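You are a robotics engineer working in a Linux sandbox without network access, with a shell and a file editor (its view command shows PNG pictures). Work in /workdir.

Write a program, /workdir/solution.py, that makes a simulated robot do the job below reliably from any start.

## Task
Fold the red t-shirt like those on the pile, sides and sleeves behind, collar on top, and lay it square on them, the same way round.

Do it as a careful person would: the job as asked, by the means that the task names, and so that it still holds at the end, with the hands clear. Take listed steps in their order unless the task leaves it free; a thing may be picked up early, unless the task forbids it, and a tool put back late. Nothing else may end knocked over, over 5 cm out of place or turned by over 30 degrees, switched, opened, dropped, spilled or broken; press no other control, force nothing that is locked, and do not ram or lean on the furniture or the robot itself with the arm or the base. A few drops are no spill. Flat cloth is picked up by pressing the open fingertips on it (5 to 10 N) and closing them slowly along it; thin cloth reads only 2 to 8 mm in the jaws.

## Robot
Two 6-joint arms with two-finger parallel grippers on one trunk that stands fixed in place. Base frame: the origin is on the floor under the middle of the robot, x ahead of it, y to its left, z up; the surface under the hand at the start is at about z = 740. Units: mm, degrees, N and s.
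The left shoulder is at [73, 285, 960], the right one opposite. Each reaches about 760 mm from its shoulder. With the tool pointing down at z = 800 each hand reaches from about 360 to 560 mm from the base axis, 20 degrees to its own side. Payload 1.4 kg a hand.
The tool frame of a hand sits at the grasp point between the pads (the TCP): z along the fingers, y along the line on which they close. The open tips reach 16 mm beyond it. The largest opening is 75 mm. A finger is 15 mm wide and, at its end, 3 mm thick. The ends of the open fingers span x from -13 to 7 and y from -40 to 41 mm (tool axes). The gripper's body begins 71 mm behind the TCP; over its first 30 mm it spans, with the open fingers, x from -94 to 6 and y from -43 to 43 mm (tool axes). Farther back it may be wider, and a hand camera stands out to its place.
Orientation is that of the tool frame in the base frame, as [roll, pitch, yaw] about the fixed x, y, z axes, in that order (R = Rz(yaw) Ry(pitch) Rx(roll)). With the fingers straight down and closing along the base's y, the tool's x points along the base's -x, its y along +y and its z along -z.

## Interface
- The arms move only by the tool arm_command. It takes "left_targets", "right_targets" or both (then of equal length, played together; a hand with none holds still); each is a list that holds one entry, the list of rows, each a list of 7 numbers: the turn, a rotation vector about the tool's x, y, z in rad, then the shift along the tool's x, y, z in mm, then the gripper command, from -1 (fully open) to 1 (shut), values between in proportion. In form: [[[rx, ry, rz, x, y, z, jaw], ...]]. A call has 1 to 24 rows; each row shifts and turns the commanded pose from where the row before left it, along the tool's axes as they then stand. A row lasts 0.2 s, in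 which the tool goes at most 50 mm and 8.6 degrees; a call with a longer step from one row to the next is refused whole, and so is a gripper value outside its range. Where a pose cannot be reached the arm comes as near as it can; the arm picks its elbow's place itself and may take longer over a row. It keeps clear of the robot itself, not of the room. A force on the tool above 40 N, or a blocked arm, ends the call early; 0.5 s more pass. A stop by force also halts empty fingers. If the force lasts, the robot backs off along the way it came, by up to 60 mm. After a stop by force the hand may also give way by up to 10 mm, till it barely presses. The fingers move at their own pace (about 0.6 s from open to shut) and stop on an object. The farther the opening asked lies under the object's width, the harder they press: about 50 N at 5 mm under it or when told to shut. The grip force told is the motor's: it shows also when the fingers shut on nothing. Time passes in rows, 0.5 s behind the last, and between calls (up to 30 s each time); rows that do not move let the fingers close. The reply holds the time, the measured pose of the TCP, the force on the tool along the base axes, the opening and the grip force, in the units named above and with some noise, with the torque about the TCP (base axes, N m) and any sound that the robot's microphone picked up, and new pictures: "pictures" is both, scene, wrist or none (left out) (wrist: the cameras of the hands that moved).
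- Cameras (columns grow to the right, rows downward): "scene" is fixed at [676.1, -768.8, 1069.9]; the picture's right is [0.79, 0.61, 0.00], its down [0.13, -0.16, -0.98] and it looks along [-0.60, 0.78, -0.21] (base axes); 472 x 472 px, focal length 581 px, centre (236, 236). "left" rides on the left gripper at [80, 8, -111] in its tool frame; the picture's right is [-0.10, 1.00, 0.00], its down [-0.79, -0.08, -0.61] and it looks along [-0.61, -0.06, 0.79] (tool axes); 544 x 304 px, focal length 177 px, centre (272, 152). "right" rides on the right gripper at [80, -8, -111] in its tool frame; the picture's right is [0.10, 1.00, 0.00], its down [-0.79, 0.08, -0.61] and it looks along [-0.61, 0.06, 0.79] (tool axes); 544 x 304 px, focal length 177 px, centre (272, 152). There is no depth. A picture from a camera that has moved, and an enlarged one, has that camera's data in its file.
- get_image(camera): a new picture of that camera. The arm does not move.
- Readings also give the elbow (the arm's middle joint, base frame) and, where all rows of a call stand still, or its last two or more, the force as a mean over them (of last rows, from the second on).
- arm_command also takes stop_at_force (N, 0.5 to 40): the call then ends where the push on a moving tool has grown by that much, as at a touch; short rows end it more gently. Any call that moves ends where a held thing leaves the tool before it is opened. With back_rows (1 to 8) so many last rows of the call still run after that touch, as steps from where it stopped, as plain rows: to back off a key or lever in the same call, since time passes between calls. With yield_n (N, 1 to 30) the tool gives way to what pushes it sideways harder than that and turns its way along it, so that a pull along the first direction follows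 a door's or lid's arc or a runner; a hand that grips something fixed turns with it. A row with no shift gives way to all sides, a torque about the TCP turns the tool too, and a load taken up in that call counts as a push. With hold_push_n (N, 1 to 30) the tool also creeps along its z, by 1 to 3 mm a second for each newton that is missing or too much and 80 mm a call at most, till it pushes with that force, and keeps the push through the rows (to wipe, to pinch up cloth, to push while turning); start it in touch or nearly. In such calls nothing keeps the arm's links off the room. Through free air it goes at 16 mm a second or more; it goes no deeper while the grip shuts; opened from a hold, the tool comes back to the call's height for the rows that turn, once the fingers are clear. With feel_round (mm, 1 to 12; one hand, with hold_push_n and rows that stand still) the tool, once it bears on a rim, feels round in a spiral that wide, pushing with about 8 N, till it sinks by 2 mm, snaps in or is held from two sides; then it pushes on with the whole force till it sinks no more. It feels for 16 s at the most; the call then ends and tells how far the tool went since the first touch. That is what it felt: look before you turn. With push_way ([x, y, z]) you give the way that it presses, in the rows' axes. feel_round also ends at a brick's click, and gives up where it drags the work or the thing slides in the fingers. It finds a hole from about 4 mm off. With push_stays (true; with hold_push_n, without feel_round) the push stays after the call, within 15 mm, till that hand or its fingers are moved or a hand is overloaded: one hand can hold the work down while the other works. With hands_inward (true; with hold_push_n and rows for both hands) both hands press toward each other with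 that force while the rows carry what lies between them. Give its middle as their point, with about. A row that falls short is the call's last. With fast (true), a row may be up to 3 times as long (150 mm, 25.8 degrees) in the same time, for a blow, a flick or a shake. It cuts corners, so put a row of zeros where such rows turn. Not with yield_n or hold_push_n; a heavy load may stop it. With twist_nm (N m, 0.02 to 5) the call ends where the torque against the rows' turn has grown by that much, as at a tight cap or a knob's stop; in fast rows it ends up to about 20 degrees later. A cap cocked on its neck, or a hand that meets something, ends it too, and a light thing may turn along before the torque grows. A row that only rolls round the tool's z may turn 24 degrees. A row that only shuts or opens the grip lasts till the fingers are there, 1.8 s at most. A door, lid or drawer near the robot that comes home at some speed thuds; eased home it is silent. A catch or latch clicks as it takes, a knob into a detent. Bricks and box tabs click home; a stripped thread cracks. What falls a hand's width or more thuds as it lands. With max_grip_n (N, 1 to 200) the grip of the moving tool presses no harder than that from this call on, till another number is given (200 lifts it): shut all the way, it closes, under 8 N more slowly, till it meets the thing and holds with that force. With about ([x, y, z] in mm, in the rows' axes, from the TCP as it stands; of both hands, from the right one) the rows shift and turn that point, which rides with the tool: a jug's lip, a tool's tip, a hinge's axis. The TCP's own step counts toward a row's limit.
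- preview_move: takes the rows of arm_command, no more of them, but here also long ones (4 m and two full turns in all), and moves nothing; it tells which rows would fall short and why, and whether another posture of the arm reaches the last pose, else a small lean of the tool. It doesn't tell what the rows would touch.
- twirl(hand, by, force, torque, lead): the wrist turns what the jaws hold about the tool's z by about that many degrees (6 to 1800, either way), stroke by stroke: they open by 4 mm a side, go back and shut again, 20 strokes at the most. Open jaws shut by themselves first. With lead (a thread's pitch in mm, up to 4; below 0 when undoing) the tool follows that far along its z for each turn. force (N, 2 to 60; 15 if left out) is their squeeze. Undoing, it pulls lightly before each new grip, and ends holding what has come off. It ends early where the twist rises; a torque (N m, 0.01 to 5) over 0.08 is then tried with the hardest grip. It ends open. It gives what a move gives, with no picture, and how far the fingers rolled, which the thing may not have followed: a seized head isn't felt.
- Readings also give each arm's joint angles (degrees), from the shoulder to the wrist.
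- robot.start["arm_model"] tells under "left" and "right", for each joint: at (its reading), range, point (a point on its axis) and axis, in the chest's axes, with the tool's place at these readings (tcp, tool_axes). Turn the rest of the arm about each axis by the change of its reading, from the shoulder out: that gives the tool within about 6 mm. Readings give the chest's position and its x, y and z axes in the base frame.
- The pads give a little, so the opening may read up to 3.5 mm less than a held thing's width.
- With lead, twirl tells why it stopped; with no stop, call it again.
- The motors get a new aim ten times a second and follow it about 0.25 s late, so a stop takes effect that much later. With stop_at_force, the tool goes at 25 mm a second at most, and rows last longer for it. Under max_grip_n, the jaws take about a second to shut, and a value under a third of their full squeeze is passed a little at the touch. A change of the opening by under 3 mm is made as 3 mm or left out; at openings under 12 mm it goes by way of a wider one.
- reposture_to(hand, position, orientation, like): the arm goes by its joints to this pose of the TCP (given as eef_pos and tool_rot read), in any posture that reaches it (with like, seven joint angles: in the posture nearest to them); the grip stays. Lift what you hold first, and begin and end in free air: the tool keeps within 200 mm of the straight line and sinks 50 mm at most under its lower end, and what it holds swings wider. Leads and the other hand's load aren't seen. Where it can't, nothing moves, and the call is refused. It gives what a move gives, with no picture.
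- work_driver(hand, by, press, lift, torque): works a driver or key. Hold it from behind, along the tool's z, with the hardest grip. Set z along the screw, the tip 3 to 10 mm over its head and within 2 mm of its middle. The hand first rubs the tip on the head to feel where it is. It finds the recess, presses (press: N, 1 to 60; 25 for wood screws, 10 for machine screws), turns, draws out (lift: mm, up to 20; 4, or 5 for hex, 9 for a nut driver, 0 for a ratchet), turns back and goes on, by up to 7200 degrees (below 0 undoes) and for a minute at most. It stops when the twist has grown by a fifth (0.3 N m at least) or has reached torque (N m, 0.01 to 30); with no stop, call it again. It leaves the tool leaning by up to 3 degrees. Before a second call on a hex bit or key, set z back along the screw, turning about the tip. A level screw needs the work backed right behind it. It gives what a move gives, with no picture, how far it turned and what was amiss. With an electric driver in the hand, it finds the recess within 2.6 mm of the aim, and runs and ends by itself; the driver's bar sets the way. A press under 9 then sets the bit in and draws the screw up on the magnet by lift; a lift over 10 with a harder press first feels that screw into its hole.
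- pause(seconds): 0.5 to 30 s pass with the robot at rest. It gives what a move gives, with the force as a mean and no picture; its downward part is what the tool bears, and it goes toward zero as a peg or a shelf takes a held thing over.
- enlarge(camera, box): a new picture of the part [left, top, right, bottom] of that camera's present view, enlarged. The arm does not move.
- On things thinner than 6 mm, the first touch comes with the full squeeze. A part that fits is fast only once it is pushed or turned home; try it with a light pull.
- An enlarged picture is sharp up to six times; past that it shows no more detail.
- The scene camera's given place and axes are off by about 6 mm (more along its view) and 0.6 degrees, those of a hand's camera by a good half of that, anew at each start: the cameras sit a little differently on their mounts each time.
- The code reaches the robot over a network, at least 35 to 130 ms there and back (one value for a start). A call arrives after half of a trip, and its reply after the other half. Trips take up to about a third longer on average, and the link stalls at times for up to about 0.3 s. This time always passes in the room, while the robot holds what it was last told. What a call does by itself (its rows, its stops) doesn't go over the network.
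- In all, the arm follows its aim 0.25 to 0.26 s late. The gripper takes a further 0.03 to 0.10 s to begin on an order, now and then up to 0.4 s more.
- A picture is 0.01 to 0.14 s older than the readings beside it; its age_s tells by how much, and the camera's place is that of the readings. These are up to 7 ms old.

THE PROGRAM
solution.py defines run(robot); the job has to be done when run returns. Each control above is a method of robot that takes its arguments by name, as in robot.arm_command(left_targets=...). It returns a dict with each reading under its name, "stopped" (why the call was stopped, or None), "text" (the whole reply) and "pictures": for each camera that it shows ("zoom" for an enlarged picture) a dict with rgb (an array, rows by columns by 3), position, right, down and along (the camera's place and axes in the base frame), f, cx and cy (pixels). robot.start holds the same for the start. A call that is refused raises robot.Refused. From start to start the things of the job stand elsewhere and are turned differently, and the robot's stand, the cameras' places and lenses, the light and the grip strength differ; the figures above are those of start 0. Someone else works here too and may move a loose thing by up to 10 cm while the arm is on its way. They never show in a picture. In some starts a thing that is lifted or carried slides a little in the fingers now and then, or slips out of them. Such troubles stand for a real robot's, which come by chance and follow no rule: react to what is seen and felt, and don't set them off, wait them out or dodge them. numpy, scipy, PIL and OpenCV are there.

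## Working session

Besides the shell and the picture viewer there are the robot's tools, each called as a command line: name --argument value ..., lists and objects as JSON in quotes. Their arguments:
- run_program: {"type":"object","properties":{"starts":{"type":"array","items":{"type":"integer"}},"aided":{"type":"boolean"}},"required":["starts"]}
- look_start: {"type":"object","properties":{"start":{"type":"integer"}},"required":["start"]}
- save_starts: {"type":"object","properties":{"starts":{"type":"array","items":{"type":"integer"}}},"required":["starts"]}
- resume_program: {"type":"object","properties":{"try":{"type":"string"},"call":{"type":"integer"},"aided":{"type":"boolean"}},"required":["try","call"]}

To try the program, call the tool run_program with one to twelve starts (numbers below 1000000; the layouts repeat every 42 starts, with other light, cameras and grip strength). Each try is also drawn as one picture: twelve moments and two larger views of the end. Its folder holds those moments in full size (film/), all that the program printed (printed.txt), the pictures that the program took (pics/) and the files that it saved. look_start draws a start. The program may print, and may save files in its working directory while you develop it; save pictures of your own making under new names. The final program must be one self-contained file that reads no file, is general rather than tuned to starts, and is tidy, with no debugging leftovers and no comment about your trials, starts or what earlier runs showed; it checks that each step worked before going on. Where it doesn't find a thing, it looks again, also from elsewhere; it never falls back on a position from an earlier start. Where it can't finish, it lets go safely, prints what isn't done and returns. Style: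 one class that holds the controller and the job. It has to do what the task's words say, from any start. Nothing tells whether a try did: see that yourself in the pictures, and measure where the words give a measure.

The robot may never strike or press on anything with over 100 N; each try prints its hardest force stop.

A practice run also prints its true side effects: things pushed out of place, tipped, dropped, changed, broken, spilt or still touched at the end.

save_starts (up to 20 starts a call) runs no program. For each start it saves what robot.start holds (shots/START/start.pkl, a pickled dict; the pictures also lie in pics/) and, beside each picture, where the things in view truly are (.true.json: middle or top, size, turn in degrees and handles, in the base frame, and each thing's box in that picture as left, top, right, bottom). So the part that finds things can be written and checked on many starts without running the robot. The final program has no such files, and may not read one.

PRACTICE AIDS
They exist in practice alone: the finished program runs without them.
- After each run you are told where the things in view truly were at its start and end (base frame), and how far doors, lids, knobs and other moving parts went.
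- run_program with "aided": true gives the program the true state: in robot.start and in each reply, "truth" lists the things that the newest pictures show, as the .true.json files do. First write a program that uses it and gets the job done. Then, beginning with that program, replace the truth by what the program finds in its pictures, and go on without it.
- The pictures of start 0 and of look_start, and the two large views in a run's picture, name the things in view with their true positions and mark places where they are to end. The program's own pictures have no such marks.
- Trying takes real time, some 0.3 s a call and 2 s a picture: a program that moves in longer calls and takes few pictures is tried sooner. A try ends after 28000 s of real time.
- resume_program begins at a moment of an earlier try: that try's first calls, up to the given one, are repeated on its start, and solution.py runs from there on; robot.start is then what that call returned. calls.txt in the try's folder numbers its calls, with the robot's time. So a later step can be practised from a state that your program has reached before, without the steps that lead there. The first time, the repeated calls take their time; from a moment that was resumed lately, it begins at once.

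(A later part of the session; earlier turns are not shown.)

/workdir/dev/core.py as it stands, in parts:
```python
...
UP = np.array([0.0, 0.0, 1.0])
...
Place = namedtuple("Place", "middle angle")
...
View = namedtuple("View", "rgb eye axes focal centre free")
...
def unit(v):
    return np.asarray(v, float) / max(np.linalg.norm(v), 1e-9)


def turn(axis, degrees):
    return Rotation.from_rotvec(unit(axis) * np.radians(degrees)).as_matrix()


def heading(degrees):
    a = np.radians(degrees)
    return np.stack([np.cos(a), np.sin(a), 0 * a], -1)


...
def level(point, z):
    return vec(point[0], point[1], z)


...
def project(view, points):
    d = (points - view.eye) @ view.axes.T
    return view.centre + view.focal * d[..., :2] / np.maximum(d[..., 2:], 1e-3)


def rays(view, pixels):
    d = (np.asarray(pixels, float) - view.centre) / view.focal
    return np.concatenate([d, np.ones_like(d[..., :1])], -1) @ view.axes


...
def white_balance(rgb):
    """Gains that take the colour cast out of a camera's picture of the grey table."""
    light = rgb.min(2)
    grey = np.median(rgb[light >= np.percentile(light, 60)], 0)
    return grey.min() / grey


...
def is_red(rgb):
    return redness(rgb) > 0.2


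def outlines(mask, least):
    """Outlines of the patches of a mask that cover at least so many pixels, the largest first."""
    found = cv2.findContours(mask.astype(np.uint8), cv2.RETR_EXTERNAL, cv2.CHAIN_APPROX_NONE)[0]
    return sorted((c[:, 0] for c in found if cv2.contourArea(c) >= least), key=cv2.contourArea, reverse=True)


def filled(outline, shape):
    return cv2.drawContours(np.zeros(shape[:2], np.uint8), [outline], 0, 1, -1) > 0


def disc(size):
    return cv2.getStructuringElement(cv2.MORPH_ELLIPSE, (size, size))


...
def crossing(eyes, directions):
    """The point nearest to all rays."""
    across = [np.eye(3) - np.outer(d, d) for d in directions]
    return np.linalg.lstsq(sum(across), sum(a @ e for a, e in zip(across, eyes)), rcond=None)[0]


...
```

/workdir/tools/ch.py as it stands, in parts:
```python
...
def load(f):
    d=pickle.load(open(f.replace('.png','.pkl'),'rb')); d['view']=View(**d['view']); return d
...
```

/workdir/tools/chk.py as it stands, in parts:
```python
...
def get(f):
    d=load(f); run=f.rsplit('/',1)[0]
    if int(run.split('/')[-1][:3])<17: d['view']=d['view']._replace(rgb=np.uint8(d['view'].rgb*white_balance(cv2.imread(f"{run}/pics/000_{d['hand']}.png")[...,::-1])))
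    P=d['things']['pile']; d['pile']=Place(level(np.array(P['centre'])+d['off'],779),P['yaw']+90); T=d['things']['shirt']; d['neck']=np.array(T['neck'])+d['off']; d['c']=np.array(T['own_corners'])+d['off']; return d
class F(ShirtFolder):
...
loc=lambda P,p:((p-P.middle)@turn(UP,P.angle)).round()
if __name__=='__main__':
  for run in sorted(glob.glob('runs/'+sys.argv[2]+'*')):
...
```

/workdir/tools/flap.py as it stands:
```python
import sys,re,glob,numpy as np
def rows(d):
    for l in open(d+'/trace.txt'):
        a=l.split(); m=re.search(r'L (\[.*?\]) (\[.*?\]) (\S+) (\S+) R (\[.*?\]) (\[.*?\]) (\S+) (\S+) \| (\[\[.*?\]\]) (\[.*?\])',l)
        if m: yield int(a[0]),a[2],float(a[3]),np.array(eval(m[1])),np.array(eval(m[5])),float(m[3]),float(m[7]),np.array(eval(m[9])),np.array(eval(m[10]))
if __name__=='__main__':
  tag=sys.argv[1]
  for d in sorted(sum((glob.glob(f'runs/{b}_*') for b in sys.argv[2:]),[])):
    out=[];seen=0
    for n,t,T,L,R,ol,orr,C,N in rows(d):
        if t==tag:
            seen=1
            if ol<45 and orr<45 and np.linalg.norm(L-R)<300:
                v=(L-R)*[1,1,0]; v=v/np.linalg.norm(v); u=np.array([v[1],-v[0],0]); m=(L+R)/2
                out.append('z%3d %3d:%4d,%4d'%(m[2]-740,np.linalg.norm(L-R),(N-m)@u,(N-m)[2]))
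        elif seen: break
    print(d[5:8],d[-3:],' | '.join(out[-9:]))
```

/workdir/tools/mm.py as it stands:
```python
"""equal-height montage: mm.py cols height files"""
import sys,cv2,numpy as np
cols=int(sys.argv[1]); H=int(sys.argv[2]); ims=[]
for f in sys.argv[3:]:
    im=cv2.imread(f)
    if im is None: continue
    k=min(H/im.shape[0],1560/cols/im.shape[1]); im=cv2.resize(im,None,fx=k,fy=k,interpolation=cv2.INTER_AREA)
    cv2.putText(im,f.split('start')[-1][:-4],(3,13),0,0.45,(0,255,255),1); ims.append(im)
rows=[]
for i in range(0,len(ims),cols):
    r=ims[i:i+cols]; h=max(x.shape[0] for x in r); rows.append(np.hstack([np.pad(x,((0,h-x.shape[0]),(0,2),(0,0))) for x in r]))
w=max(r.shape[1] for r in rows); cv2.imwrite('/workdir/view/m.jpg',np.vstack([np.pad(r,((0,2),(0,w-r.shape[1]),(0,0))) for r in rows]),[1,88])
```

View /workdir/view/m.jpg

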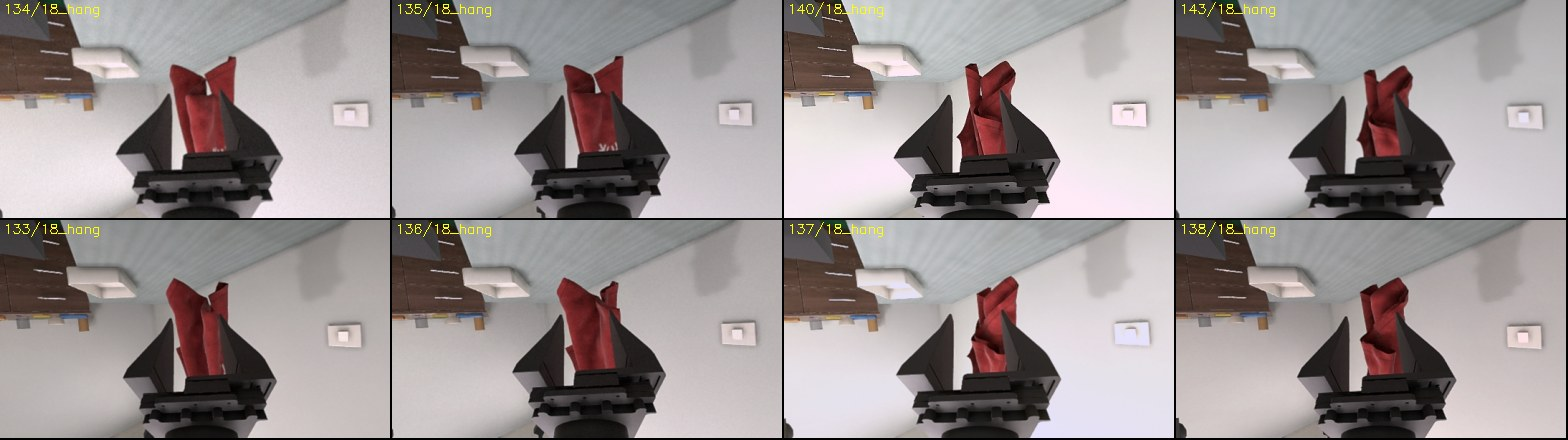

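```bash
cd /workdir; cat > tools/hang2.py <<'E'
import sys,glob,pickle; sys.path.insert(0,'tools'); sys.path.insert(0,'dev')
from flap import *
for d in sorted(sum((glob.glob(f'runs/{b}_*') for b in sys.argv[1:]),[])):
    R_=list(rows(d)); H=[]; 
    for r in R_:
        if r[1] in('hang','heap') and r[4][2]>1200 and r[5]>50: H.append(r)
        elif H: break
    if not H: continue
    f=sorted(glob.glob(d+'/*basket.pkl')); B=pickle.load(open(f[-1] if 0 else f[1],'rb'))['things'].get('basket',{}) if len(f)>1 else {}
    pin=[h for h in R_ if h[1]=='heap' and h[4][2]<790]
    p=pin[0] if pin else None
    s=''
    if p is not None:
        Rm=lambda a:np.array([[np.cos(a),-np.sin(a)],[np.sin(a),np.cos(a)]]); a=np.radians(-65)
        s=' pin %s'%((np.r_[p[7],[p[8]]]-p[4])[:,:2]@Rm(a)).astype(int).tolist()
    print(d[5:8],d[-3:],' '.join('%3.0f'%(np.degrees(np.arctan2(*(r[7][0]-r[7][3])[1::-1]))%360) for r in H[:9]),'sep %.0f'%np.linalg.norm((H[-3][7][0]-H[-3][7][3])[:2]),s)
E
python3 tools/hang2.py 016 017
```

```text
016 120  84 201 189 190 193 192 195 195 194 sep 131  pin [[86, 137], [93, 64], [-8, 10], [167, 112], [66, -26]]
016 121 117 185 184 185 184 183 185 184 186 sep 117  pin [[88, 137], [96, 64], [-4, 8], [170, 113], [70, -27]]
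016 123  97 183 178 178 182 182 180 180 180 sep 116  pin [[92, 135], [100, 62], [0, 6], [174, 111], [73, -28]]
016 124  66 134 128 128 132 133 127 127 132 sep 74  pin [[78, 138], [87, 66], [-13, 9], [160, 114], [61, -25]]
016 125  69 143 135 135 142 142 138 138 139 sep 140  pin [[93, 136], [100, 64], [0, 8], [174, 111], [74, -27]]
016 127  85 157 149 149 156 156 148 148 155 sep 117  pin [[94, 141], [101, 68], [0, 12], [175, 116], [74, -22]]
016 128  65 119 111 111 115 114 115 115 115 sep 94  pin [[91, 142], [99, 69], [-1, 13], [173, 117], [72, -21]]
016 129  52 124 118 117 124 124 122 122 120 sep 76  pin [[85, 140], [92, 67], [-7, 10], [166, 115], [65, -24]]
016 130  30 101  92  91  98  98  94  94  93 sep 137  pin [[97, 132], [104, 60], [3, 3], [178, 108], [77, -31]]
016 131  78 162 157 158 162 161 157 157 160 sep 125  pin [[101, 143], [109, 71], [9, 13], [182, 121], [84, -20]]
016 132  53 163 156 153 154 156 153 153 155 sep 127  pin [[95, 137], [102, 64], [1, 9], [176, 113], [75, -26]]
017 133 118 185 184 184 183 187 187 186 187 sep 115  pin [[96, 142], [104, 69], [3, 12], [177, 118], [77, -22]]
017 134 144 220 219 215 217 214 213 216 216 sep 126  pin [[87, 141], [94, 68], [-5, 10], [169, 116], [68, -23]]
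017 135 118 228 227 230 230 228 228 226 226 sep 120  pin [[91, 134], [99, 62], [0, 6], [173, 112], [73, -28]]
017 136  80 180 183 172 174 178 177 177 178 sep 132  pin [[90, 137], [98, 65], [0, 5], [171, 115], [74, -27]]
017 137  41 100 100  89  89  94  93  95  95 sep 102  pin [[88, 133], [97, 61], [-3, 4], [170, 110], [71, -29]]
017 138  12  88  88  87  88  87  88  86  87 sep 64  pin [[90, 129], [98, 56], [-2, 0], [171, 105], [71, -35]]
017 139  83 173 173 169 169 169 168 172 171 sep 125  pin [[99, 146], [107, 74], [8, 17], [180, 124], [82, -17]]
017 140  45  53  52  51  52  49  49  49  48 sep 78  pin [[95, 143], [104, 70], [5, 12], [177, 120], [79, -21]]
017 141  47 103 103  97  98  98  98  99  99 sep 75  pin [[93, 145], [102, 72], [1, 14], [174, 121], [75, -19]]
017 142  54 116 114 114 114 113 114 113 113 sep 83  pin [[97, 140], [105, 68], [5, 10], [178, 117], [79, -23]]
017 143  12  61  62  54  55  60  59  59  59 sep 84  pin [[93, 138], [101, 65], [1, 9], [174, 114], [75, -26]]
017 144  50  85  84  77  78  78  78  81  81 sep 86  pin [[93, 136], [101, 64], [1, 7], [175, 113], [75, -27]]
```

```bash
cd /workdir; python3 - <<'E'
import sys,glob; sys.path.insert(0,'tools')
from flap import *
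for d in sorted(glob.glob('runs/017_*')):
    R_=list(rows(d)); prev=None; k=0
    for i,r in enumerate(R_):
        if prev is not None and prev[1]=='hang' and r[1]!='hang':
            k+=1; q=R_[i-4]
            if k>1: print(d[-3:],k,q[6],(q[7]-q[4]).astype(int).tolist(),(q[8]-q[4]).astype(int).tolist())
        prev=r
E
ls runs/017_start134 | head -80 | tr '\n' ' '; python3 tools/mm.py 3 480 runs/017_start134/17_heap.png runs/017_start140/17_heap.png runs/017_start136/17_heap.png
```

```text
133 2 5.1 [[-68, -21, -456], [23, 55, -278], [-4, 3, 20], [-2, -55, -456]] [-7, 37, -232]
134 2 3.1 [[1, 75, -446], [21, -64, -280], [0, -3, 1], [29, 50, -436]] [-15, -20, -219]
135 2 3.8 [[-5, 86, -456], [-29, -53, -296], [11, -1, 7], [18, 38, -445]] [0, -43, -227]
138 2 3.4 [[22, 26, -279], [40, 48, -82], [34, -38, -203], [-65, 30, -376]] [85, 0, -279]
138 3 6.2 [[53, -34, -193], [29, -11, -80], [-13, -37, -288], [-11, 86, -303]] [-13, -11, -289]
138 4 6.5 [[48, -13, -123], [95, -45, -191], [27, 62, -101], [127, 11, -132]] [68, 28, -95]
138 5 4.1 [[5, -29, -480], [-33, 36, -347], [9, 2, -16], [20, 29, -394]] [73, 17, -146]
138 6 1.9 [[-6, 10, -3], [52, 70, -255], [6, -90, -467], [26, -17, -321]] [-30, 62, -430]
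139 2 4.0 [[27, 30, -396], [44, 45, -210], [2, -2, 21], [-12, 53, -422]] [34, -50, -227]
139 3 2.0 [[2, 88, -326], [-51, -12, -484], [23, -34, -449], [-15, 7, 11]] [-48, -1, -212]
139 4 2.4 [[47, 40, -460], [30, 74, -296], [4, -2, -14], [22, -11, -450]] [-35, -84, -219]
140 2 3.8 [[46, 3, -455], [69, 30, -293], [4, -14, -8], [-40, 65, -452]] [-6, -63, -238]
140 3 3.5 [[52, 19, -336], [-72, 20, -494], [59, -34, -459], [-16, -4, 22]] [-49, -45, -228]
140 4 2.6 [[24, 34, -449], [64, -23, -285], [-11, 4, -10], [-4, -12, -448]] [-61, -30, -229]
140 5 3.2 [[-5, -1, 21], [33, -51, -262], [24, -91, -468], [0, 41, -346]] [-16, -48, -432]
140 6 2.6 [[19, 30, -471], [-17, -32, -406], [-39, 59, -156], [-37, 15, -291]] [-19, 6, -26]
142 2 3.3 [[76, 57, -279], [61, -29, -106], [-54, -12, -189], [-50, 65, -369]] [29, 24, -262]
142 3 3.7 [[71, 66, -325], [3, -1, -482], [-54, -23, -470], [0, 1, 12]] [-34, 63, -233]
142 4 4.1 [[14, 28, -56], [77, -43, -265], [-9, 15, -424], [11, -31, -235]] [27, 52, -328]
142 5 3.7 [[-51, 34, -498], [-62, -1, -342], [-3, 1, 9], [42, -21, -463]] [0, 59, -221]
142 6 3.7 [[-23, 46, -373], [-52, 29, -273], [-42, -84, -72], [61, -4, -317]] [0, 44, -77]
143 2 3.6 [[56, 55, -454], [36, 75, -293], [2, -1, -10], [-37, -4, -443]] [-39, -46, -225]
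143 3 2.5 [[59, -44, -303], [5, 72, -464], [-4, -62, -449], [0, 4, 9]] [-29, 56, -237]
143 4 3.4 [[-71, 46, -247], [1, 1, 5], [-54, -57, -329], [85, -45, -469]] [-24, 33, -428]
143 5 2.7 [[4, -4, -326], [58, -57, -480], [-29, -49, -467], [-2, 7, 14]] [-22, 39, -242]
143 6 3.6 [[39, 45, -488], [45, 5, -329], [2, 2, 8], [-5, 30, -455]] [-53, -42, -225]
144 2 4.5 [[-50, -61, -454], [17, 68, -274], [-12, -3, 23], [17, -17, -449]] [-29, 32, -215]
01_cal.pkl 01_cal.png 02_cal.pkl 02_cal.png 03_cal.pkl 03_cal.png 04_cal.pkl 04_cal.png 05_cal.pkl 05_cal.png 06_cal.pkl 06_cal.png 07_cal.pkl 07_cal.png 08_cal.pkl 08_cal.png 09_cal.pkl 09_cal.png 10_cal.pkl 10_cal.png 11_cal.pkl 11_cal.png 12_cal.pkl 12_cal.png 13_pile.pkl 13_pile.png 14_basket.pkl 14_basket.png 15_basket.pkl 15_basket.png 16_basket.pkl 16_basket.png 17_heap.pkl 17_heap.png 18_hang.pkl 18_hang.png 19_hang.pkl 19_hang.png 20_hang.pkl 20_hang.png 21_hang.pkl 21_hang.png 22_hang.pkl 22_hang.png 23_hang.pkl 23_hang.png 24_hang.pkl 24_hang.png 25_hang.pkl 25_hang.png 26_hang.pkl 26_hang.png 27_first.pkl 27_first.png 28_regrip.pkl 28_regrip.png 29_hang.pkl 29_hang.png 30_hang.pkl 30_hang.png 31_hang.pkl 31_hang.png 32_hang.pkl 32_hang.png 33_hang.pkl 33_hang.png 34_hang.pkl 34_hang.png 35_hang.pkl 35_hang.png 36_first.pkl 36_first.png 37_flat.pkl 37_flat.png 38_sleeve.pkl 38_sleeve.png 39_sleeve.pkl 39_sleeve.png 40_strip.pkl 40_strip.png 
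```

View /workdir/view/m.jpg

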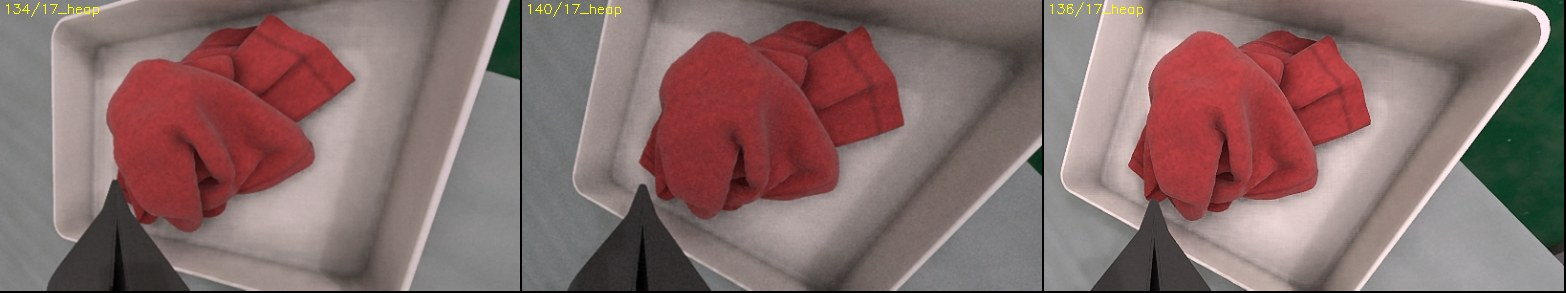

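```bash
cd /workdir; cat tools/chk.py | head -60; cat > tools/tips.py <<'E'
import sys,glob,pickle; sys.path.insert(0,'dev')
from core import *
def load(f):
    D=pickle.load(open(f,'rb')); return View(**D['view']),D
def pairs(batches):
    for d in sorted(sum((glob.glob(f'runs/{b}_*') for b in batches),[])):
        F=sorted(glob.glob(d+'/*.pkl'),key=lambda f:int(f.split('/')[-1].split('_')[0])); groups=[];prev=None
        for f in F:
            if 'hang' not in f: prev=None; continue
            v,D=load(f); z=v.axes[2,2]
            if prev is None or abs(z-prev)>0.1: groups.append([])
            groups[-1].append((v,D)); prev=z
        i=0;k=0
        while i+1<len(groups):
            a,b=groups[i][-1],groups[i+1][-1]
            if a[0].axes[2,2]<b[0].axes[2,2]-0.1: k+=1; yield d[5:8]+'/'+d[-3:]+'/%d'%k,a,b; i+=2
            else: i+=1
if __name__=='__main__':
    T=[]
    for name,a,b in pairs(sys.argv[1:]):
        ims=[]
        for v,D in (a,b):
            im=v.rgb[...,::-1].copy(); C=np.array(D['things']['shirt']['own_corners'])+D['off']
            for j,p in enumerate(project(v,C)): cv2.putText(im,str(j),(int(p[0]),int(p[1])),0,0.35,(255,0,0),1)
            ims.append(im[::-1,::-1][40:280,190:360])
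        im=np.hstack(ims).copy(); cv2.putText(im,name,(2,12),0,0.45,(0,255,255),1); T.append(im)
    print(len(T),a[0].eye,b[0].eye,a[0].axes[2],b[0].axes[2])
    T=T[:25]
    while len(T)%5: T.append(0*T[0])
    cv2.imwrite('view/m.jpg',np.vstack([np.hstack(T[i:i+5]) for i in range(0,len(T),5)]))
E
python3 tools/tips.py 017
```

```text
"""offline check of the vision on saved pictures (white balance applied for old runs)"""
import sys,glob; sys.path[:0]=['/workdir/dev','/workdir/tools']
from ch import *
np.set_printoptions(precision=1,suppress=True,linewidth=200)
def get(f):
    d=load(f); run=f.rsplit('/',1)[0]
    if int(run.split('/')[-1][:3])<17: d['view']=d['view']._replace(rgb=np.uint8(d['view'].rgb*white_balance(cv2.imread(f"{run}/pics/000_{d['hand']}.png")[...,::-1])))
    P=d['things']['pile']; d['pile']=Place(level(np.array(P['centre'])+d['off'],779),P['yaw']+90); T=d['things']['shirt']; d['neck']=np.array(T['neck'])+d['off']; d['c']=np.array(T['own_corners'])+d['off']; return d
class F(ShirtFolder):
    def __init__(s): pass
loc=lambda P,p:((p-P.middle)@turn(UP,P.angle)).round()
if __name__=='__main__':
  for run in sorted(glob.glob('runs/'+sys.argv[2]+'*')):
    what=sys.argv[1]
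    if what=='cal':
        shots=[]
        for f in sorted(glob.glob(run+'/*_cal.pkl')):
            d=get(f); found=printed_patch(chart(d['view'],PILE_TOP)[0])
            if found: shots.append((d['hand'],d['q'],d['view'],found[1]))
        s=F(); r=s.fit_errors(shots); e=load(sorted(glob.glob(run+'/*.pkl'))[-1])['error']; print(run[5:],len(shots),r,r is not None and max(abs(s.error[h]-e[h])[:6].max() for h in SIDE).round(2)); continue
    for f in sorted(glob.glob(f'{run}/*_{what}.pkl')):
        d=get(f)
        if what=='hang':
            o=load(f)['view']; import core16; a=lowest_ray(d['view']); b=core16.lowest_ray(o); print(name(f),None if a is None or b is None else round(np.linalg.norm(a-b),3),end=' '); continue
        if what=='pile':
            found=printed_patch(chart(d['view'],PILE_TOP)[0]); m,size,a=cv2.minAreaRect(outlines(found[0],0)[0]); a=(a+45)%90-45; print(name(f),np.array(size),loc(d['pile'],level(m+CHART_ORIGIN,779)),round(a-d['pile'].angle,1),loc(d['pile'],level(middle_of(found[1]>.5),779))); continue
        patch,up=shirt_patch(d['view'],d['pile']); N=Place(level(d['neck'],740)+vec(10,-10,0),{'first':33,'flat':20}.get(what,10))
        if what=='first': M,m=fit_edge(patch,top_edge(110,238),N); print(name(f),up,'%.2f %.0f'%(m,M.angle),loc(M,d['neck']))
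        if what=='flat':
            M,m=fit_edge(patch,body_outline(),N); K,k=fit_edge(patch,top_edge(66,66),M,15,6); print(name(f),up,'%.2f %.1f true %.1f'%(m,M.angle,angle_of(d['c'][:2].mean(0)-d['neck'])),loc(M,d['neck']),'collar %.2f'%k,loc(M,K.middle),[np.round(sleeve_spot(patch,M,s) or 0) for s in(-1,1)])
        if what in('strip','dragged'): M,m=fit_edge(patch,top_edge(66,66),N); r,l=side_edges(patch,M,np.arange(40,181,20)); print(name(f),up,'%.2f %.0f'%(m,M.angle),loc(M,d['neck']),r+l)
44 [ 265.87493173   57.3896093  1062.01224559] [274.74029007  46.14394921 951.36488125] [ 0.5688083  -0.821101    0.04724941] [ 0.47851834 -0.6862227   0.54782018]
```

View /workdir/view/m.jpg

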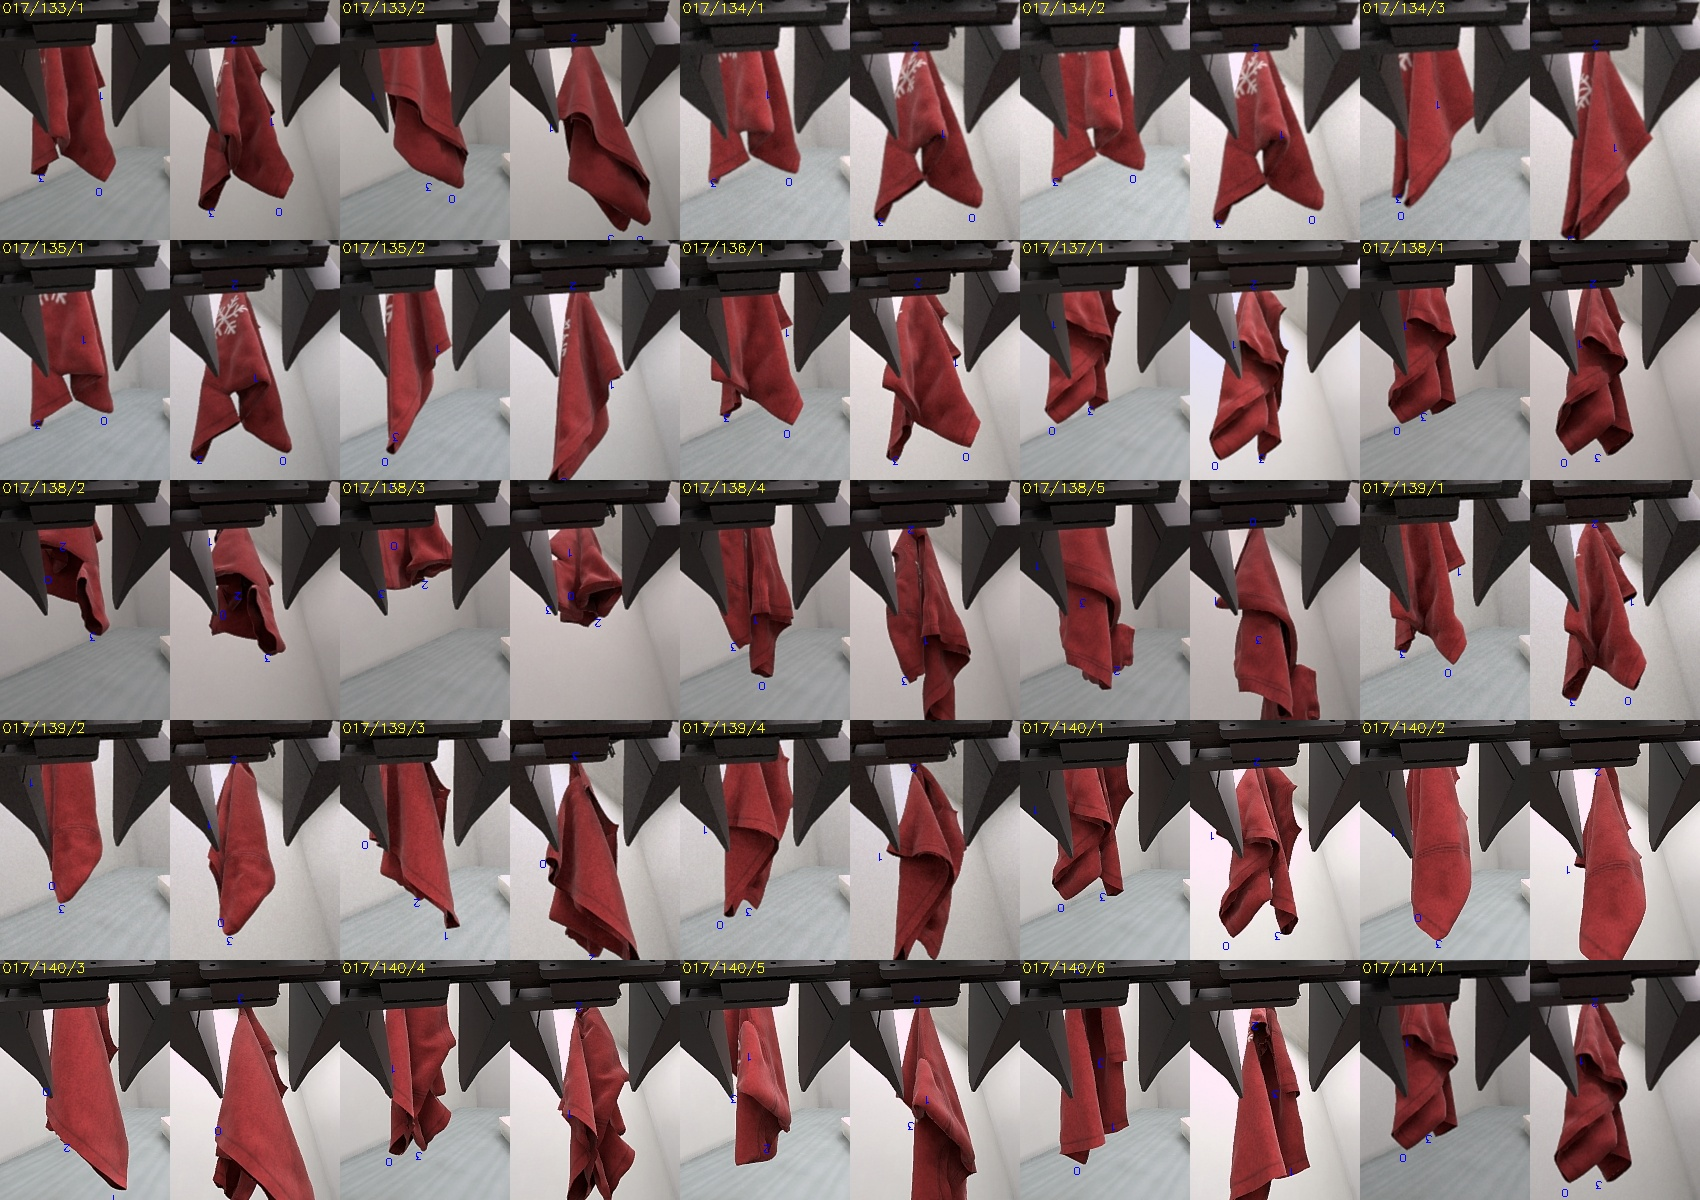

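```bash
cd /workdir; python3 - <<'E'
import sys,glob,pickle; sys.path[:0]=['dev','tools']
from core import *
from flap import rows
T=[]
for s in (134,140,136):
    f=f'runs/017_start{s}/17_heap.pkl'; D=pickle.load(open(f,'rb')); v=View(**D['view']); B=D['things']['basket']; S=D['things']['shirt']
    if s==134: print(S,B)
    C=np.array(S['own_corners']+[S['neck']])+D['off']
    P=Place(level(C[2],0),-65)
    u,w=np.meshgrid(np.arange(-40,140,.33),np.arange(-80,100,.33)); pts=P.middle+u[...,None]*heading(P.angle)+w[...,None]*heading(P.angle+90); pts[...,2]=C[2,2]
    uv=project(v,pts).astype(np.float32)-.5; im=cv2.remap(v.rgb,uv,None,cv2.INTER_CUBIC)[...,::-1]; im=np.clip((im/255.)**.8*330,0,255).astype(np.uint8)
    pin=[h for h in rows(f.rsplit('/',1)[0]) if h[1]=='heap' and h[4][2]<790]
    print(((C-P.middle)@turn(UP,-65)).round().tolist(),[((h[4]-P.middle)@turn(UP,-65)).round().tolist() for h in pin])
    for j,c in enumerate(list(C)+[pin[1][4]]):
        l=(c-P.middle)@turn(UP,-65); p=(int((l[0]+40)*3),int((l[1]+80)*3)); cv2.circle(im,p,4,(255,0,0),-1); cv2.putText(im,'0123NP'[j],p,0,.7,(0,255,255),2)
    T.append(im)
cv2.imwrite('view/m.jpg',np.hstack(T))
E
```

```text
{'name': 'red t-shirt', 'centre': [324.0, -853.0, 775.0], 'corners': [[215.0, -853.0, 746.0], [431.0, -912.0, 747.0], [438.0, -854.0, 748.0], [232.0, -766.0, 752.0]], 'top_z': 853.0, 'own_corners': [[395.0, -815.0, 745.0], [332.0, -852.0, 745.0], [238.0, -784.0, 745.0], [407.0, -899.0, 745.0]], 'lies_open': 0.21, 'neck': [238.0, -867.0, 749.0]} {'name': 'shirt basket', 'centre': [323.0, -842.0, 780.0], 'size': [300.0, 230.0, 80.0], 'yaw': 115.0, 'tilt': 0, 'foot_top_z': [740.0, 820.0]}
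[[94.0, 129.0, 745.0], [101.0, 56.0, 745.0], [0.0, 0.0, 745.0], [176.0, 105.0, 745.0], [75.0, -35.0, 749.0]] [[11.0, -15.0, 762.0], [9.0, -13.0, 761.0], [9.0, -13.0, 761.0], [10.0, -11.0, 760.0], [2.0, -9.0, 764.0]]
[[91.0, 131.0, 745.0], [100.0, 58.0, 745.0], [0.0, 0.0, 745.0], [173.0, 108.0, 745.0], [75.0, -34.0, 749.0]] [[-1.0, -16.0, 759.0], [3.0, -14.0, 757.0], [-1.0, -13.0, 768.0]]
[[90.0, 132.0, 745.0], [99.0, 60.0, 745.0], [0.0, 0.0, 745.0], [171.0, 110.0, 745.0], [74.0, -33.0, 749.0]] [[4.0, -9.0, 760.0], [5.0, -7.0, 752.0], [2.0, -7.0, 763.0]]
```

View /workdir/view/m.jpg

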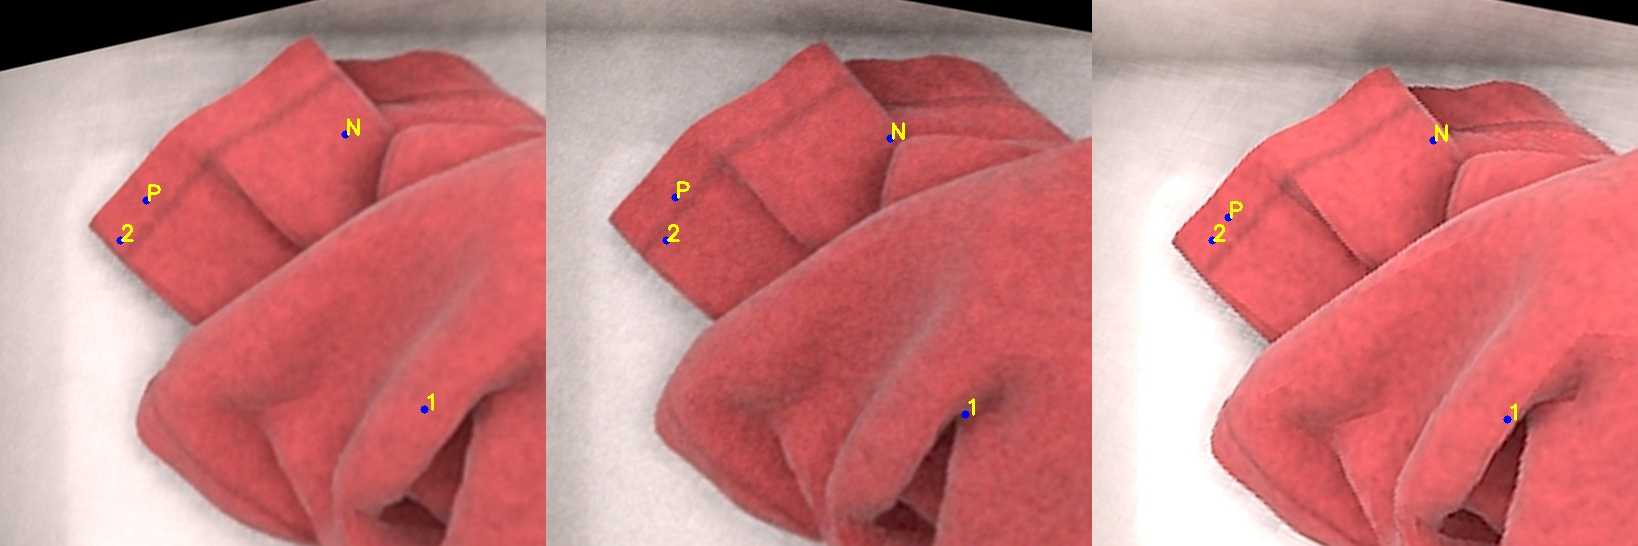

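```bash
cd /workdir; cat > tools/tips2.py <<'E'
import sys; sys.path[:0]=['tools','dev']
from tips import *
def hanging(view):
    for o in outlines(is_red(view.rgb),1000):
        if rays(view,o)[:,2].max()>0: return filled(o,view.rgb.shape)
def lowest(view,mask,near=None,w=0.09):
    e=rays(view,np.argwhere(mask)[:,::-1]+.5); e/=np.linalg.norm(e,axis=1,keepdims=True)
    if near is not None: e=e[abs(e@unit(np.cross(near,UP)))<w]
    if not len(e): return None
    b=e[np.argmin(e[:,2])]
    return unit(e[(e[:,2]<b[2]+0.01)&(np.linalg.norm(e-b,axis=1)<0.08)].mean(0))
for name,a,b in pairs(sys.argv[1:]):
    D=b[1]; 
    if name[:3]<'017':
        run='runs/%s_start%s'%(name[:3],name[4:7]); g=white_balance(cv2.imread(run+'/pics/000_left.png')[...,::-1]); a,b=[(v._replace(rgb=np.uint8(v.rgb*g)),d) for v,d in(a,b)]
    C=np.array(D['things']['shirt']['own_corners'])+D['off']; R=D['pose']['right'][0]; held=np.argmin(np.linalg.norm(C-R,axis=1))
    if np.linalg.norm(C[held]-R)>40: continue
    want={2:0,3:1,0:2,1:3}[held]; out=[]
    ma,mb=hanging(a[0]),hanging(b[0])
    if ma is None or mb is None: print(name,None); continue
    for r in (1,15,21,27,33):
        core=cv2.erode(np.uint8(mb),disc(r))>0
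        lo=lowest(b[0],mb,lowest(b[0],core)); hi=lowest(a[0],ma,lo)
        if hi is None: out.append('none'); continue
        tip=crossing([a[0].eye,b[0].eye],[hi,lo]); out.append('%4.0f'%np.linalg.norm(tip-C[want]))
    print(name,held,*out,'|',((tip-C[want])@turn(UP,-51)).round(), 'margin %.0f'%(np.delete(C[:,2],want).min()-C[want,2]))
E
python3 tools/tips2.py 015 016 017 2>&1 | tail -80
```

```text
015/108/1 2   44   44   44   44   44 | [ 27. -33.   9.] margin 5
015/109/1 2  108  108    9    9    9 | [7. 0. 6.] margin 0
015/111/1 2   17   17   17   17   17 | [  3. -15.   8.] margin 7
015/112/1 2   99   99   10   10   10 | [ 6. -2.  8.] margin 5
015/113/1 2   15   15   15   15   15 | [ 5. 12.  7.] margin 7
015/114/1 2  108  107  107  107  112 | [-111.   10.    7.] margin 6
015/115/1 2   23   23   23   23   23 | [23.  3.  1.] margin 7
015/116/1 2  125  125  125   12   12 | [-4.  4. 11.] margin 9
015/117/1 2  109  109  109  109   13 | [ 5. -4. 11.] margin 5
015/118/1 2  132  132   11   11   11 | [-2.  2. 11.] margin 10
015/119/1 2   33   33   33   33   33 | [33.  3. -1.] margin 7
016/120/1 2  133   11   11   11   11 | [-1.  1. 11.] margin 10
016/121/1 2  122  122   11   11   11 | [-3. -2. 11.] margin 11
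016/123/1 2  125  125   10   10   10 | [ 4. -3.  9.] margin 11
016/124/1 2   17   17   17   17   17 | [14. -7.  6.] margin 6
016/125/1 2   20   20   20   20   20 | [18.  8.  2.] margin 8
016/127/1 2  117  117  117   13   13 | [ 3. -3. 12.] margin 10
016/128/1 2   23   23   23   23   23 | [ 11. -19.   6.] margin 6
016/129/1 2   17   17   17   17   17 | [  8. -15.   5.] margin 6
016/130/1 2  140  140  140  140  140 | [122. -67.   5.] margin 5
016/131/1 2  134  134   11   11   11 | [-0. -2. 10.] margin 9
016/132/1 2   74   74   74   11   11 | [ 3.  3. 10.] margin 5
017/133/1 2  126  126   14   14   14 | [ 1. -1. 14.] margin 11
017/133/2 2   20   20   20   20   20 | [-6. 14. 14.] margin 0
017/134/1 2  130   11   11   11   11 | [ 1. -4. 11.] margin 8
017/134/2 2  130   13   13   13   13 | [ 4. -6. 11.] margin 8
017/134/3 2   11   11   11   11   11 | [ 2. -6.  9.] margin 10
017/135/1 2   15   15   15   15   15 | [11. -2.  9.] margin 11
017/135/2 2   10   10   10   10   11 | [ 6. -7.  6.] margin 11
017/136/1 2  131   10   10   10   10 | [-1. -0. 10.] margin 8
017/137/1 2   64   14   14   14   14 | [12. -1.  7.] margin 6
017/138/1 2   72   72   72   72   72 | [ 44. -56.   5.] margin 4
017/138/4 2   11   11   11   11   11 | [ 1. -4. 11.] margin 86
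017/138/5 0  120  120  120  120  120 | [-110.   48.    3.] margin 146
017/139/1 2  129  129   11   11   11 | [-1. -3. 10.] margin 9
017/139/2 2   49   49   49   49   49 | [-41. -16. -21.] margin -26
017/139/3 3   11   11   11   10   10 | [-0. -6.  7.] margin 35
017/139/4 2   14   62   62   62   62 | [ 19. -58.  13.] margin 10
017/140/1 2   88   88   11   11   11 | [-1. -6.  9.] margin 6
017/140/2 2  108  108  108  108  108 | [-104.  -27.    5.] margin 3
017/140/3 3   45   45   45   45   45 | [-34.   1.  30.] margin 35
017/140/4 2   53   10   10   53   53 | [ 20. -50.   2.] margin 1
017/140/5 0   99   99   99   99   99 | [-93.  31.   5.] margin 122
017/141/1 2   48   48   48   48   48 | [ 30. -37.  10.] margin 6
017/142/1 2   31   31   31   31   31 | [ 21. -24.   3.] margin 5
017/142/3 3    8    8    8    8    8 | [ 2. -2.  7.] margin 9
017/142/4 3   12   12   12   12   12 | [ 9. -5.  5.] margin 9
017/142/5 3    8    8    8    8    8 | [5. 1. 5.] margin 12
017/142/7 2   51   51   51   51   51 | [-38.  -0.  34.] margin 35
017/142/8 2   52   52   52   52   51 | [-39.   1.  34.] margin 35
017/142/9 2   51   51   51   51   51 | [-38.  -1.  33.] margin 35
017/143/1 2   88   88   13   13   13 | [ 7. -4. 11.] margin 6
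017/143/2 2   10   10   10   10   10 | [ 5. -1.  9.] margin 11
017/143/3 3   18   18   18   18   18 | [17. -1.  5.] margin 15
017/143/4 1    5    5    5    5    5 | [-0. -5.  2.] margin 140
017/143/5 3   36   79   79   79   79 | [-54. -55.  15.] margin 13
017/143/6 2   43   43   43   43   43 | [-32. -16.  24.] margin 31
017/143/7 2   33   33   33   33   33 | [-21. -14.  22.] margin 33
017/144/1 2  101  101  101   15   15 | [ 7. -7. 11.] margin 6
017/144/2 2   72   72   72   14   14 | [ 3. -4. 13.] margin 5
```

```bash
cd /workdir; python3 - <<'E'
s=open('tools/tips2.py').read()
s=s.replace("core=cv2.erode(np.uint8(mb),disc(r))>0","core=cv2.erode(np.uint8(ma),disc(r))>0\n        if not core.any(): out.append('none'); continue")
s=s.replace("lo=lowest(b[0],mb,lowest(b[0],core)); hi=lowest(a[0],ma,lo)\n        if hi is None","hi=lowest(a[0],ma,lowest(a[0],core),0.07); lo=lowest(b[0],mb,hi,0.05)\n        if lo is None").replace("(1,15,21,27,33)","(1,15,21,27,33,39)")
open('tools/tips3.py','w').write(s)
E
python3 tools/tips3.py 015 016 017 2>&1 | tail -80
```

```text
015/108/1 2   11   11   11   11   11   12 | [ 3. -5. 10.] margin 5
015/109/1 2    9    9    9    9    9  105 | [ 51. -91.  -0.] margin 0
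015/111/1 2   10   10   10   10   10   10 | [ 1. -1. 10.] margin 7
015/112/1 2   10   10   10   10   10   10 | [ 5. -3.  8.] margin 5
015/113/1 2   11   13   13   12   11   11 | [ 4. -1. 10.] margin 7
015/114/1 2  107  107  107  107   79   36 | [-33.   7.  12.] margin 6
015/115/1 2   23   23   23   23   23   23 | [23.  3.  1.] margin 7
015/116/1 2   12   12   12   12   12   12 | [-4.  4. 11.] margin 9
015/117/1 2   13   13   13   13   13   13 | [ 5. -4. 11.] margin 5
015/118/1 2   11   11   11   11   11   14 | [ 5.  7. 11.] margin 10
015/119/1 2   34   34   34   34   34   34 | [34.  3. -2.] margin 7
016/120/1 2   11   11   11   11   11   11 | [-0.  2. 11.] margin 10
016/121/1 2   11   11   11   11   11   11 | [-3. -2. 11.] margin 11
016/123/1 2   10   10   10   10   10   10 | [ 3. -3.  9.] margin 11
016/124/1 2   17   17   17   17   17   22 | [19. -8.  6.] margin 6
016/125/1 2   11   11   11   11   11   11 | [ 0. -4. 11.] margin 8
016/127/1 2   13   13   13   13   13   13 | [ 3. -3. 12.] margin 10
016/128/1 2   10   10   10   10   11   12 | [ 5. -5. 10.] margin 6
016/129/1 2   10   10   10   10   12   20 | [ 14. -14.   6.] margin 6
016/130/1 2   11   11   11   11   45   99 | [ 86. -47.  13.] margin 5
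016/131/1 2   11   11   11   11   11   11 | [-0. -2. 10.] margin 9
016/132/1 2   11   11   11   11   11   13 | [ 5.  5. 11.] margin 5
017/133/1 2   14   14   14   14   14   14 | [ 2.  0. 14.] margin 11
017/133/2 2   18   18   18   18   18   18 | [-9. -3. 15.] margin 0
017/134/1 2  130   11   11   11   11   13 | [ 6.  0. 11.] margin 8
017/134/2 2  130  130   13   13   14   17 | [11. -1. 12.] margin 8
017/134/3 2   11   11   11   12   12   11 | [ 2. -7.  9.] margin 10
017/135/1 2  125  125  125  124  123   19 | [14.  6. 11.] margin 11
017/135/2 2   10   10   10   11   13   20 | [ 15. -12.   7.] margin 11
017/136/1 2   10   10   10   10   10   10 | [-1.  0. 10.] margin 8
017/137/1 2   14   14   14   14   14   96 | [ 78. -56.   5.] margin 6
017/138/1 2    9    9    9    9    9    9 | [ 1. -5.  8.] margin 4
017/138/4 2   11   11   11   11   11   11 | [ 1. -4. 11.] margin 86
017/138/5 0  118  118  118  118  118  118 | [-109.   46.    3.] margin 146
017/139/1 2   11   11   11   11   11   15 | [ 9. -0. 12.] margin 9
017/139/2 2   49   49   49   49   49   49 | [-41. -17. -21.] margin -26
017/139/3 3   11   11   10    9   47  108 | [107. -15.  -7.] margin 35
017/139/4 2   14   14   62   28   28   32 | [ 29. -12.   7.] margin 10
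017/140/1 2   88   88   11   11   11   85 | [ 11. -84.   6.] margin 6
017/140/2 2  108  108  108  108  108  108 | [-104.  -27.    5.] margin 3
017/140/3 3   45   45   45   45   45   45 | [-34.   1.  30.] margin 35
017/140/4 2   10   10   53   53   53   53 | [ 20. -50.   2.] margin 1
017/140/5 0  121  121  119  110  110  109 | [-96.  52.   7.] margin 122
017/141/1 2   10   10   10   10   10   10 | [ 2. -2. 10.] margin 6
017/142/1 2    8    8    8    8    8   13 | [10. -5.  6.] margin 5
017/142/3 3   65    8    8    8    8    8 | [ 2. -2.  7.] margin 9
017/142/4 3   12   12   12   12   12   12 | [ 9. -5.  5.] margin 9
017/142/5 3    8    8    8    8    8    8 | [5. 1. 5.] margin 12
017/142/7 2   51   51   51   51   51   51 | [-38.   1.  34.] margin 35
017/142/8 2   52   52   52   52   52   52 | [-38.   4.  34.] margin 35
017/142/9 2   51   51   51   51   51   51 | [-37.   5.  34.] margin 35
017/143/1 2   13   13   13   13   86   87 | [ 25. -83.   8.] margin 6
017/143/2 2  110  110  110  110   10  104 | [  11. -103.   11.] margin 11
017/143/3 3   18   18   18   18   18   18 | [17. -1.  5.] margin 15
017/143/4 1    6    6    6   49   48   48 | [ -6. -47.  10.] margin 140
017/143/5 3   79   79   79   79   79   79 | [-54. -55.  15.] margin 13
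017/143/6 2   38   38   38   35   32   46 | [-18. -37.  21.] margin 31
017/143/7 2   31   31   31   31   29   37 | [ -5. -31.  19.] margin 33
017/144/1 2   15   15   15   15   15   97 | [ 55. -79.   8.] margin 6
017/144/2 2   72   14   14   14   14   16 | [ 5.  2. 15.] margin 5
```

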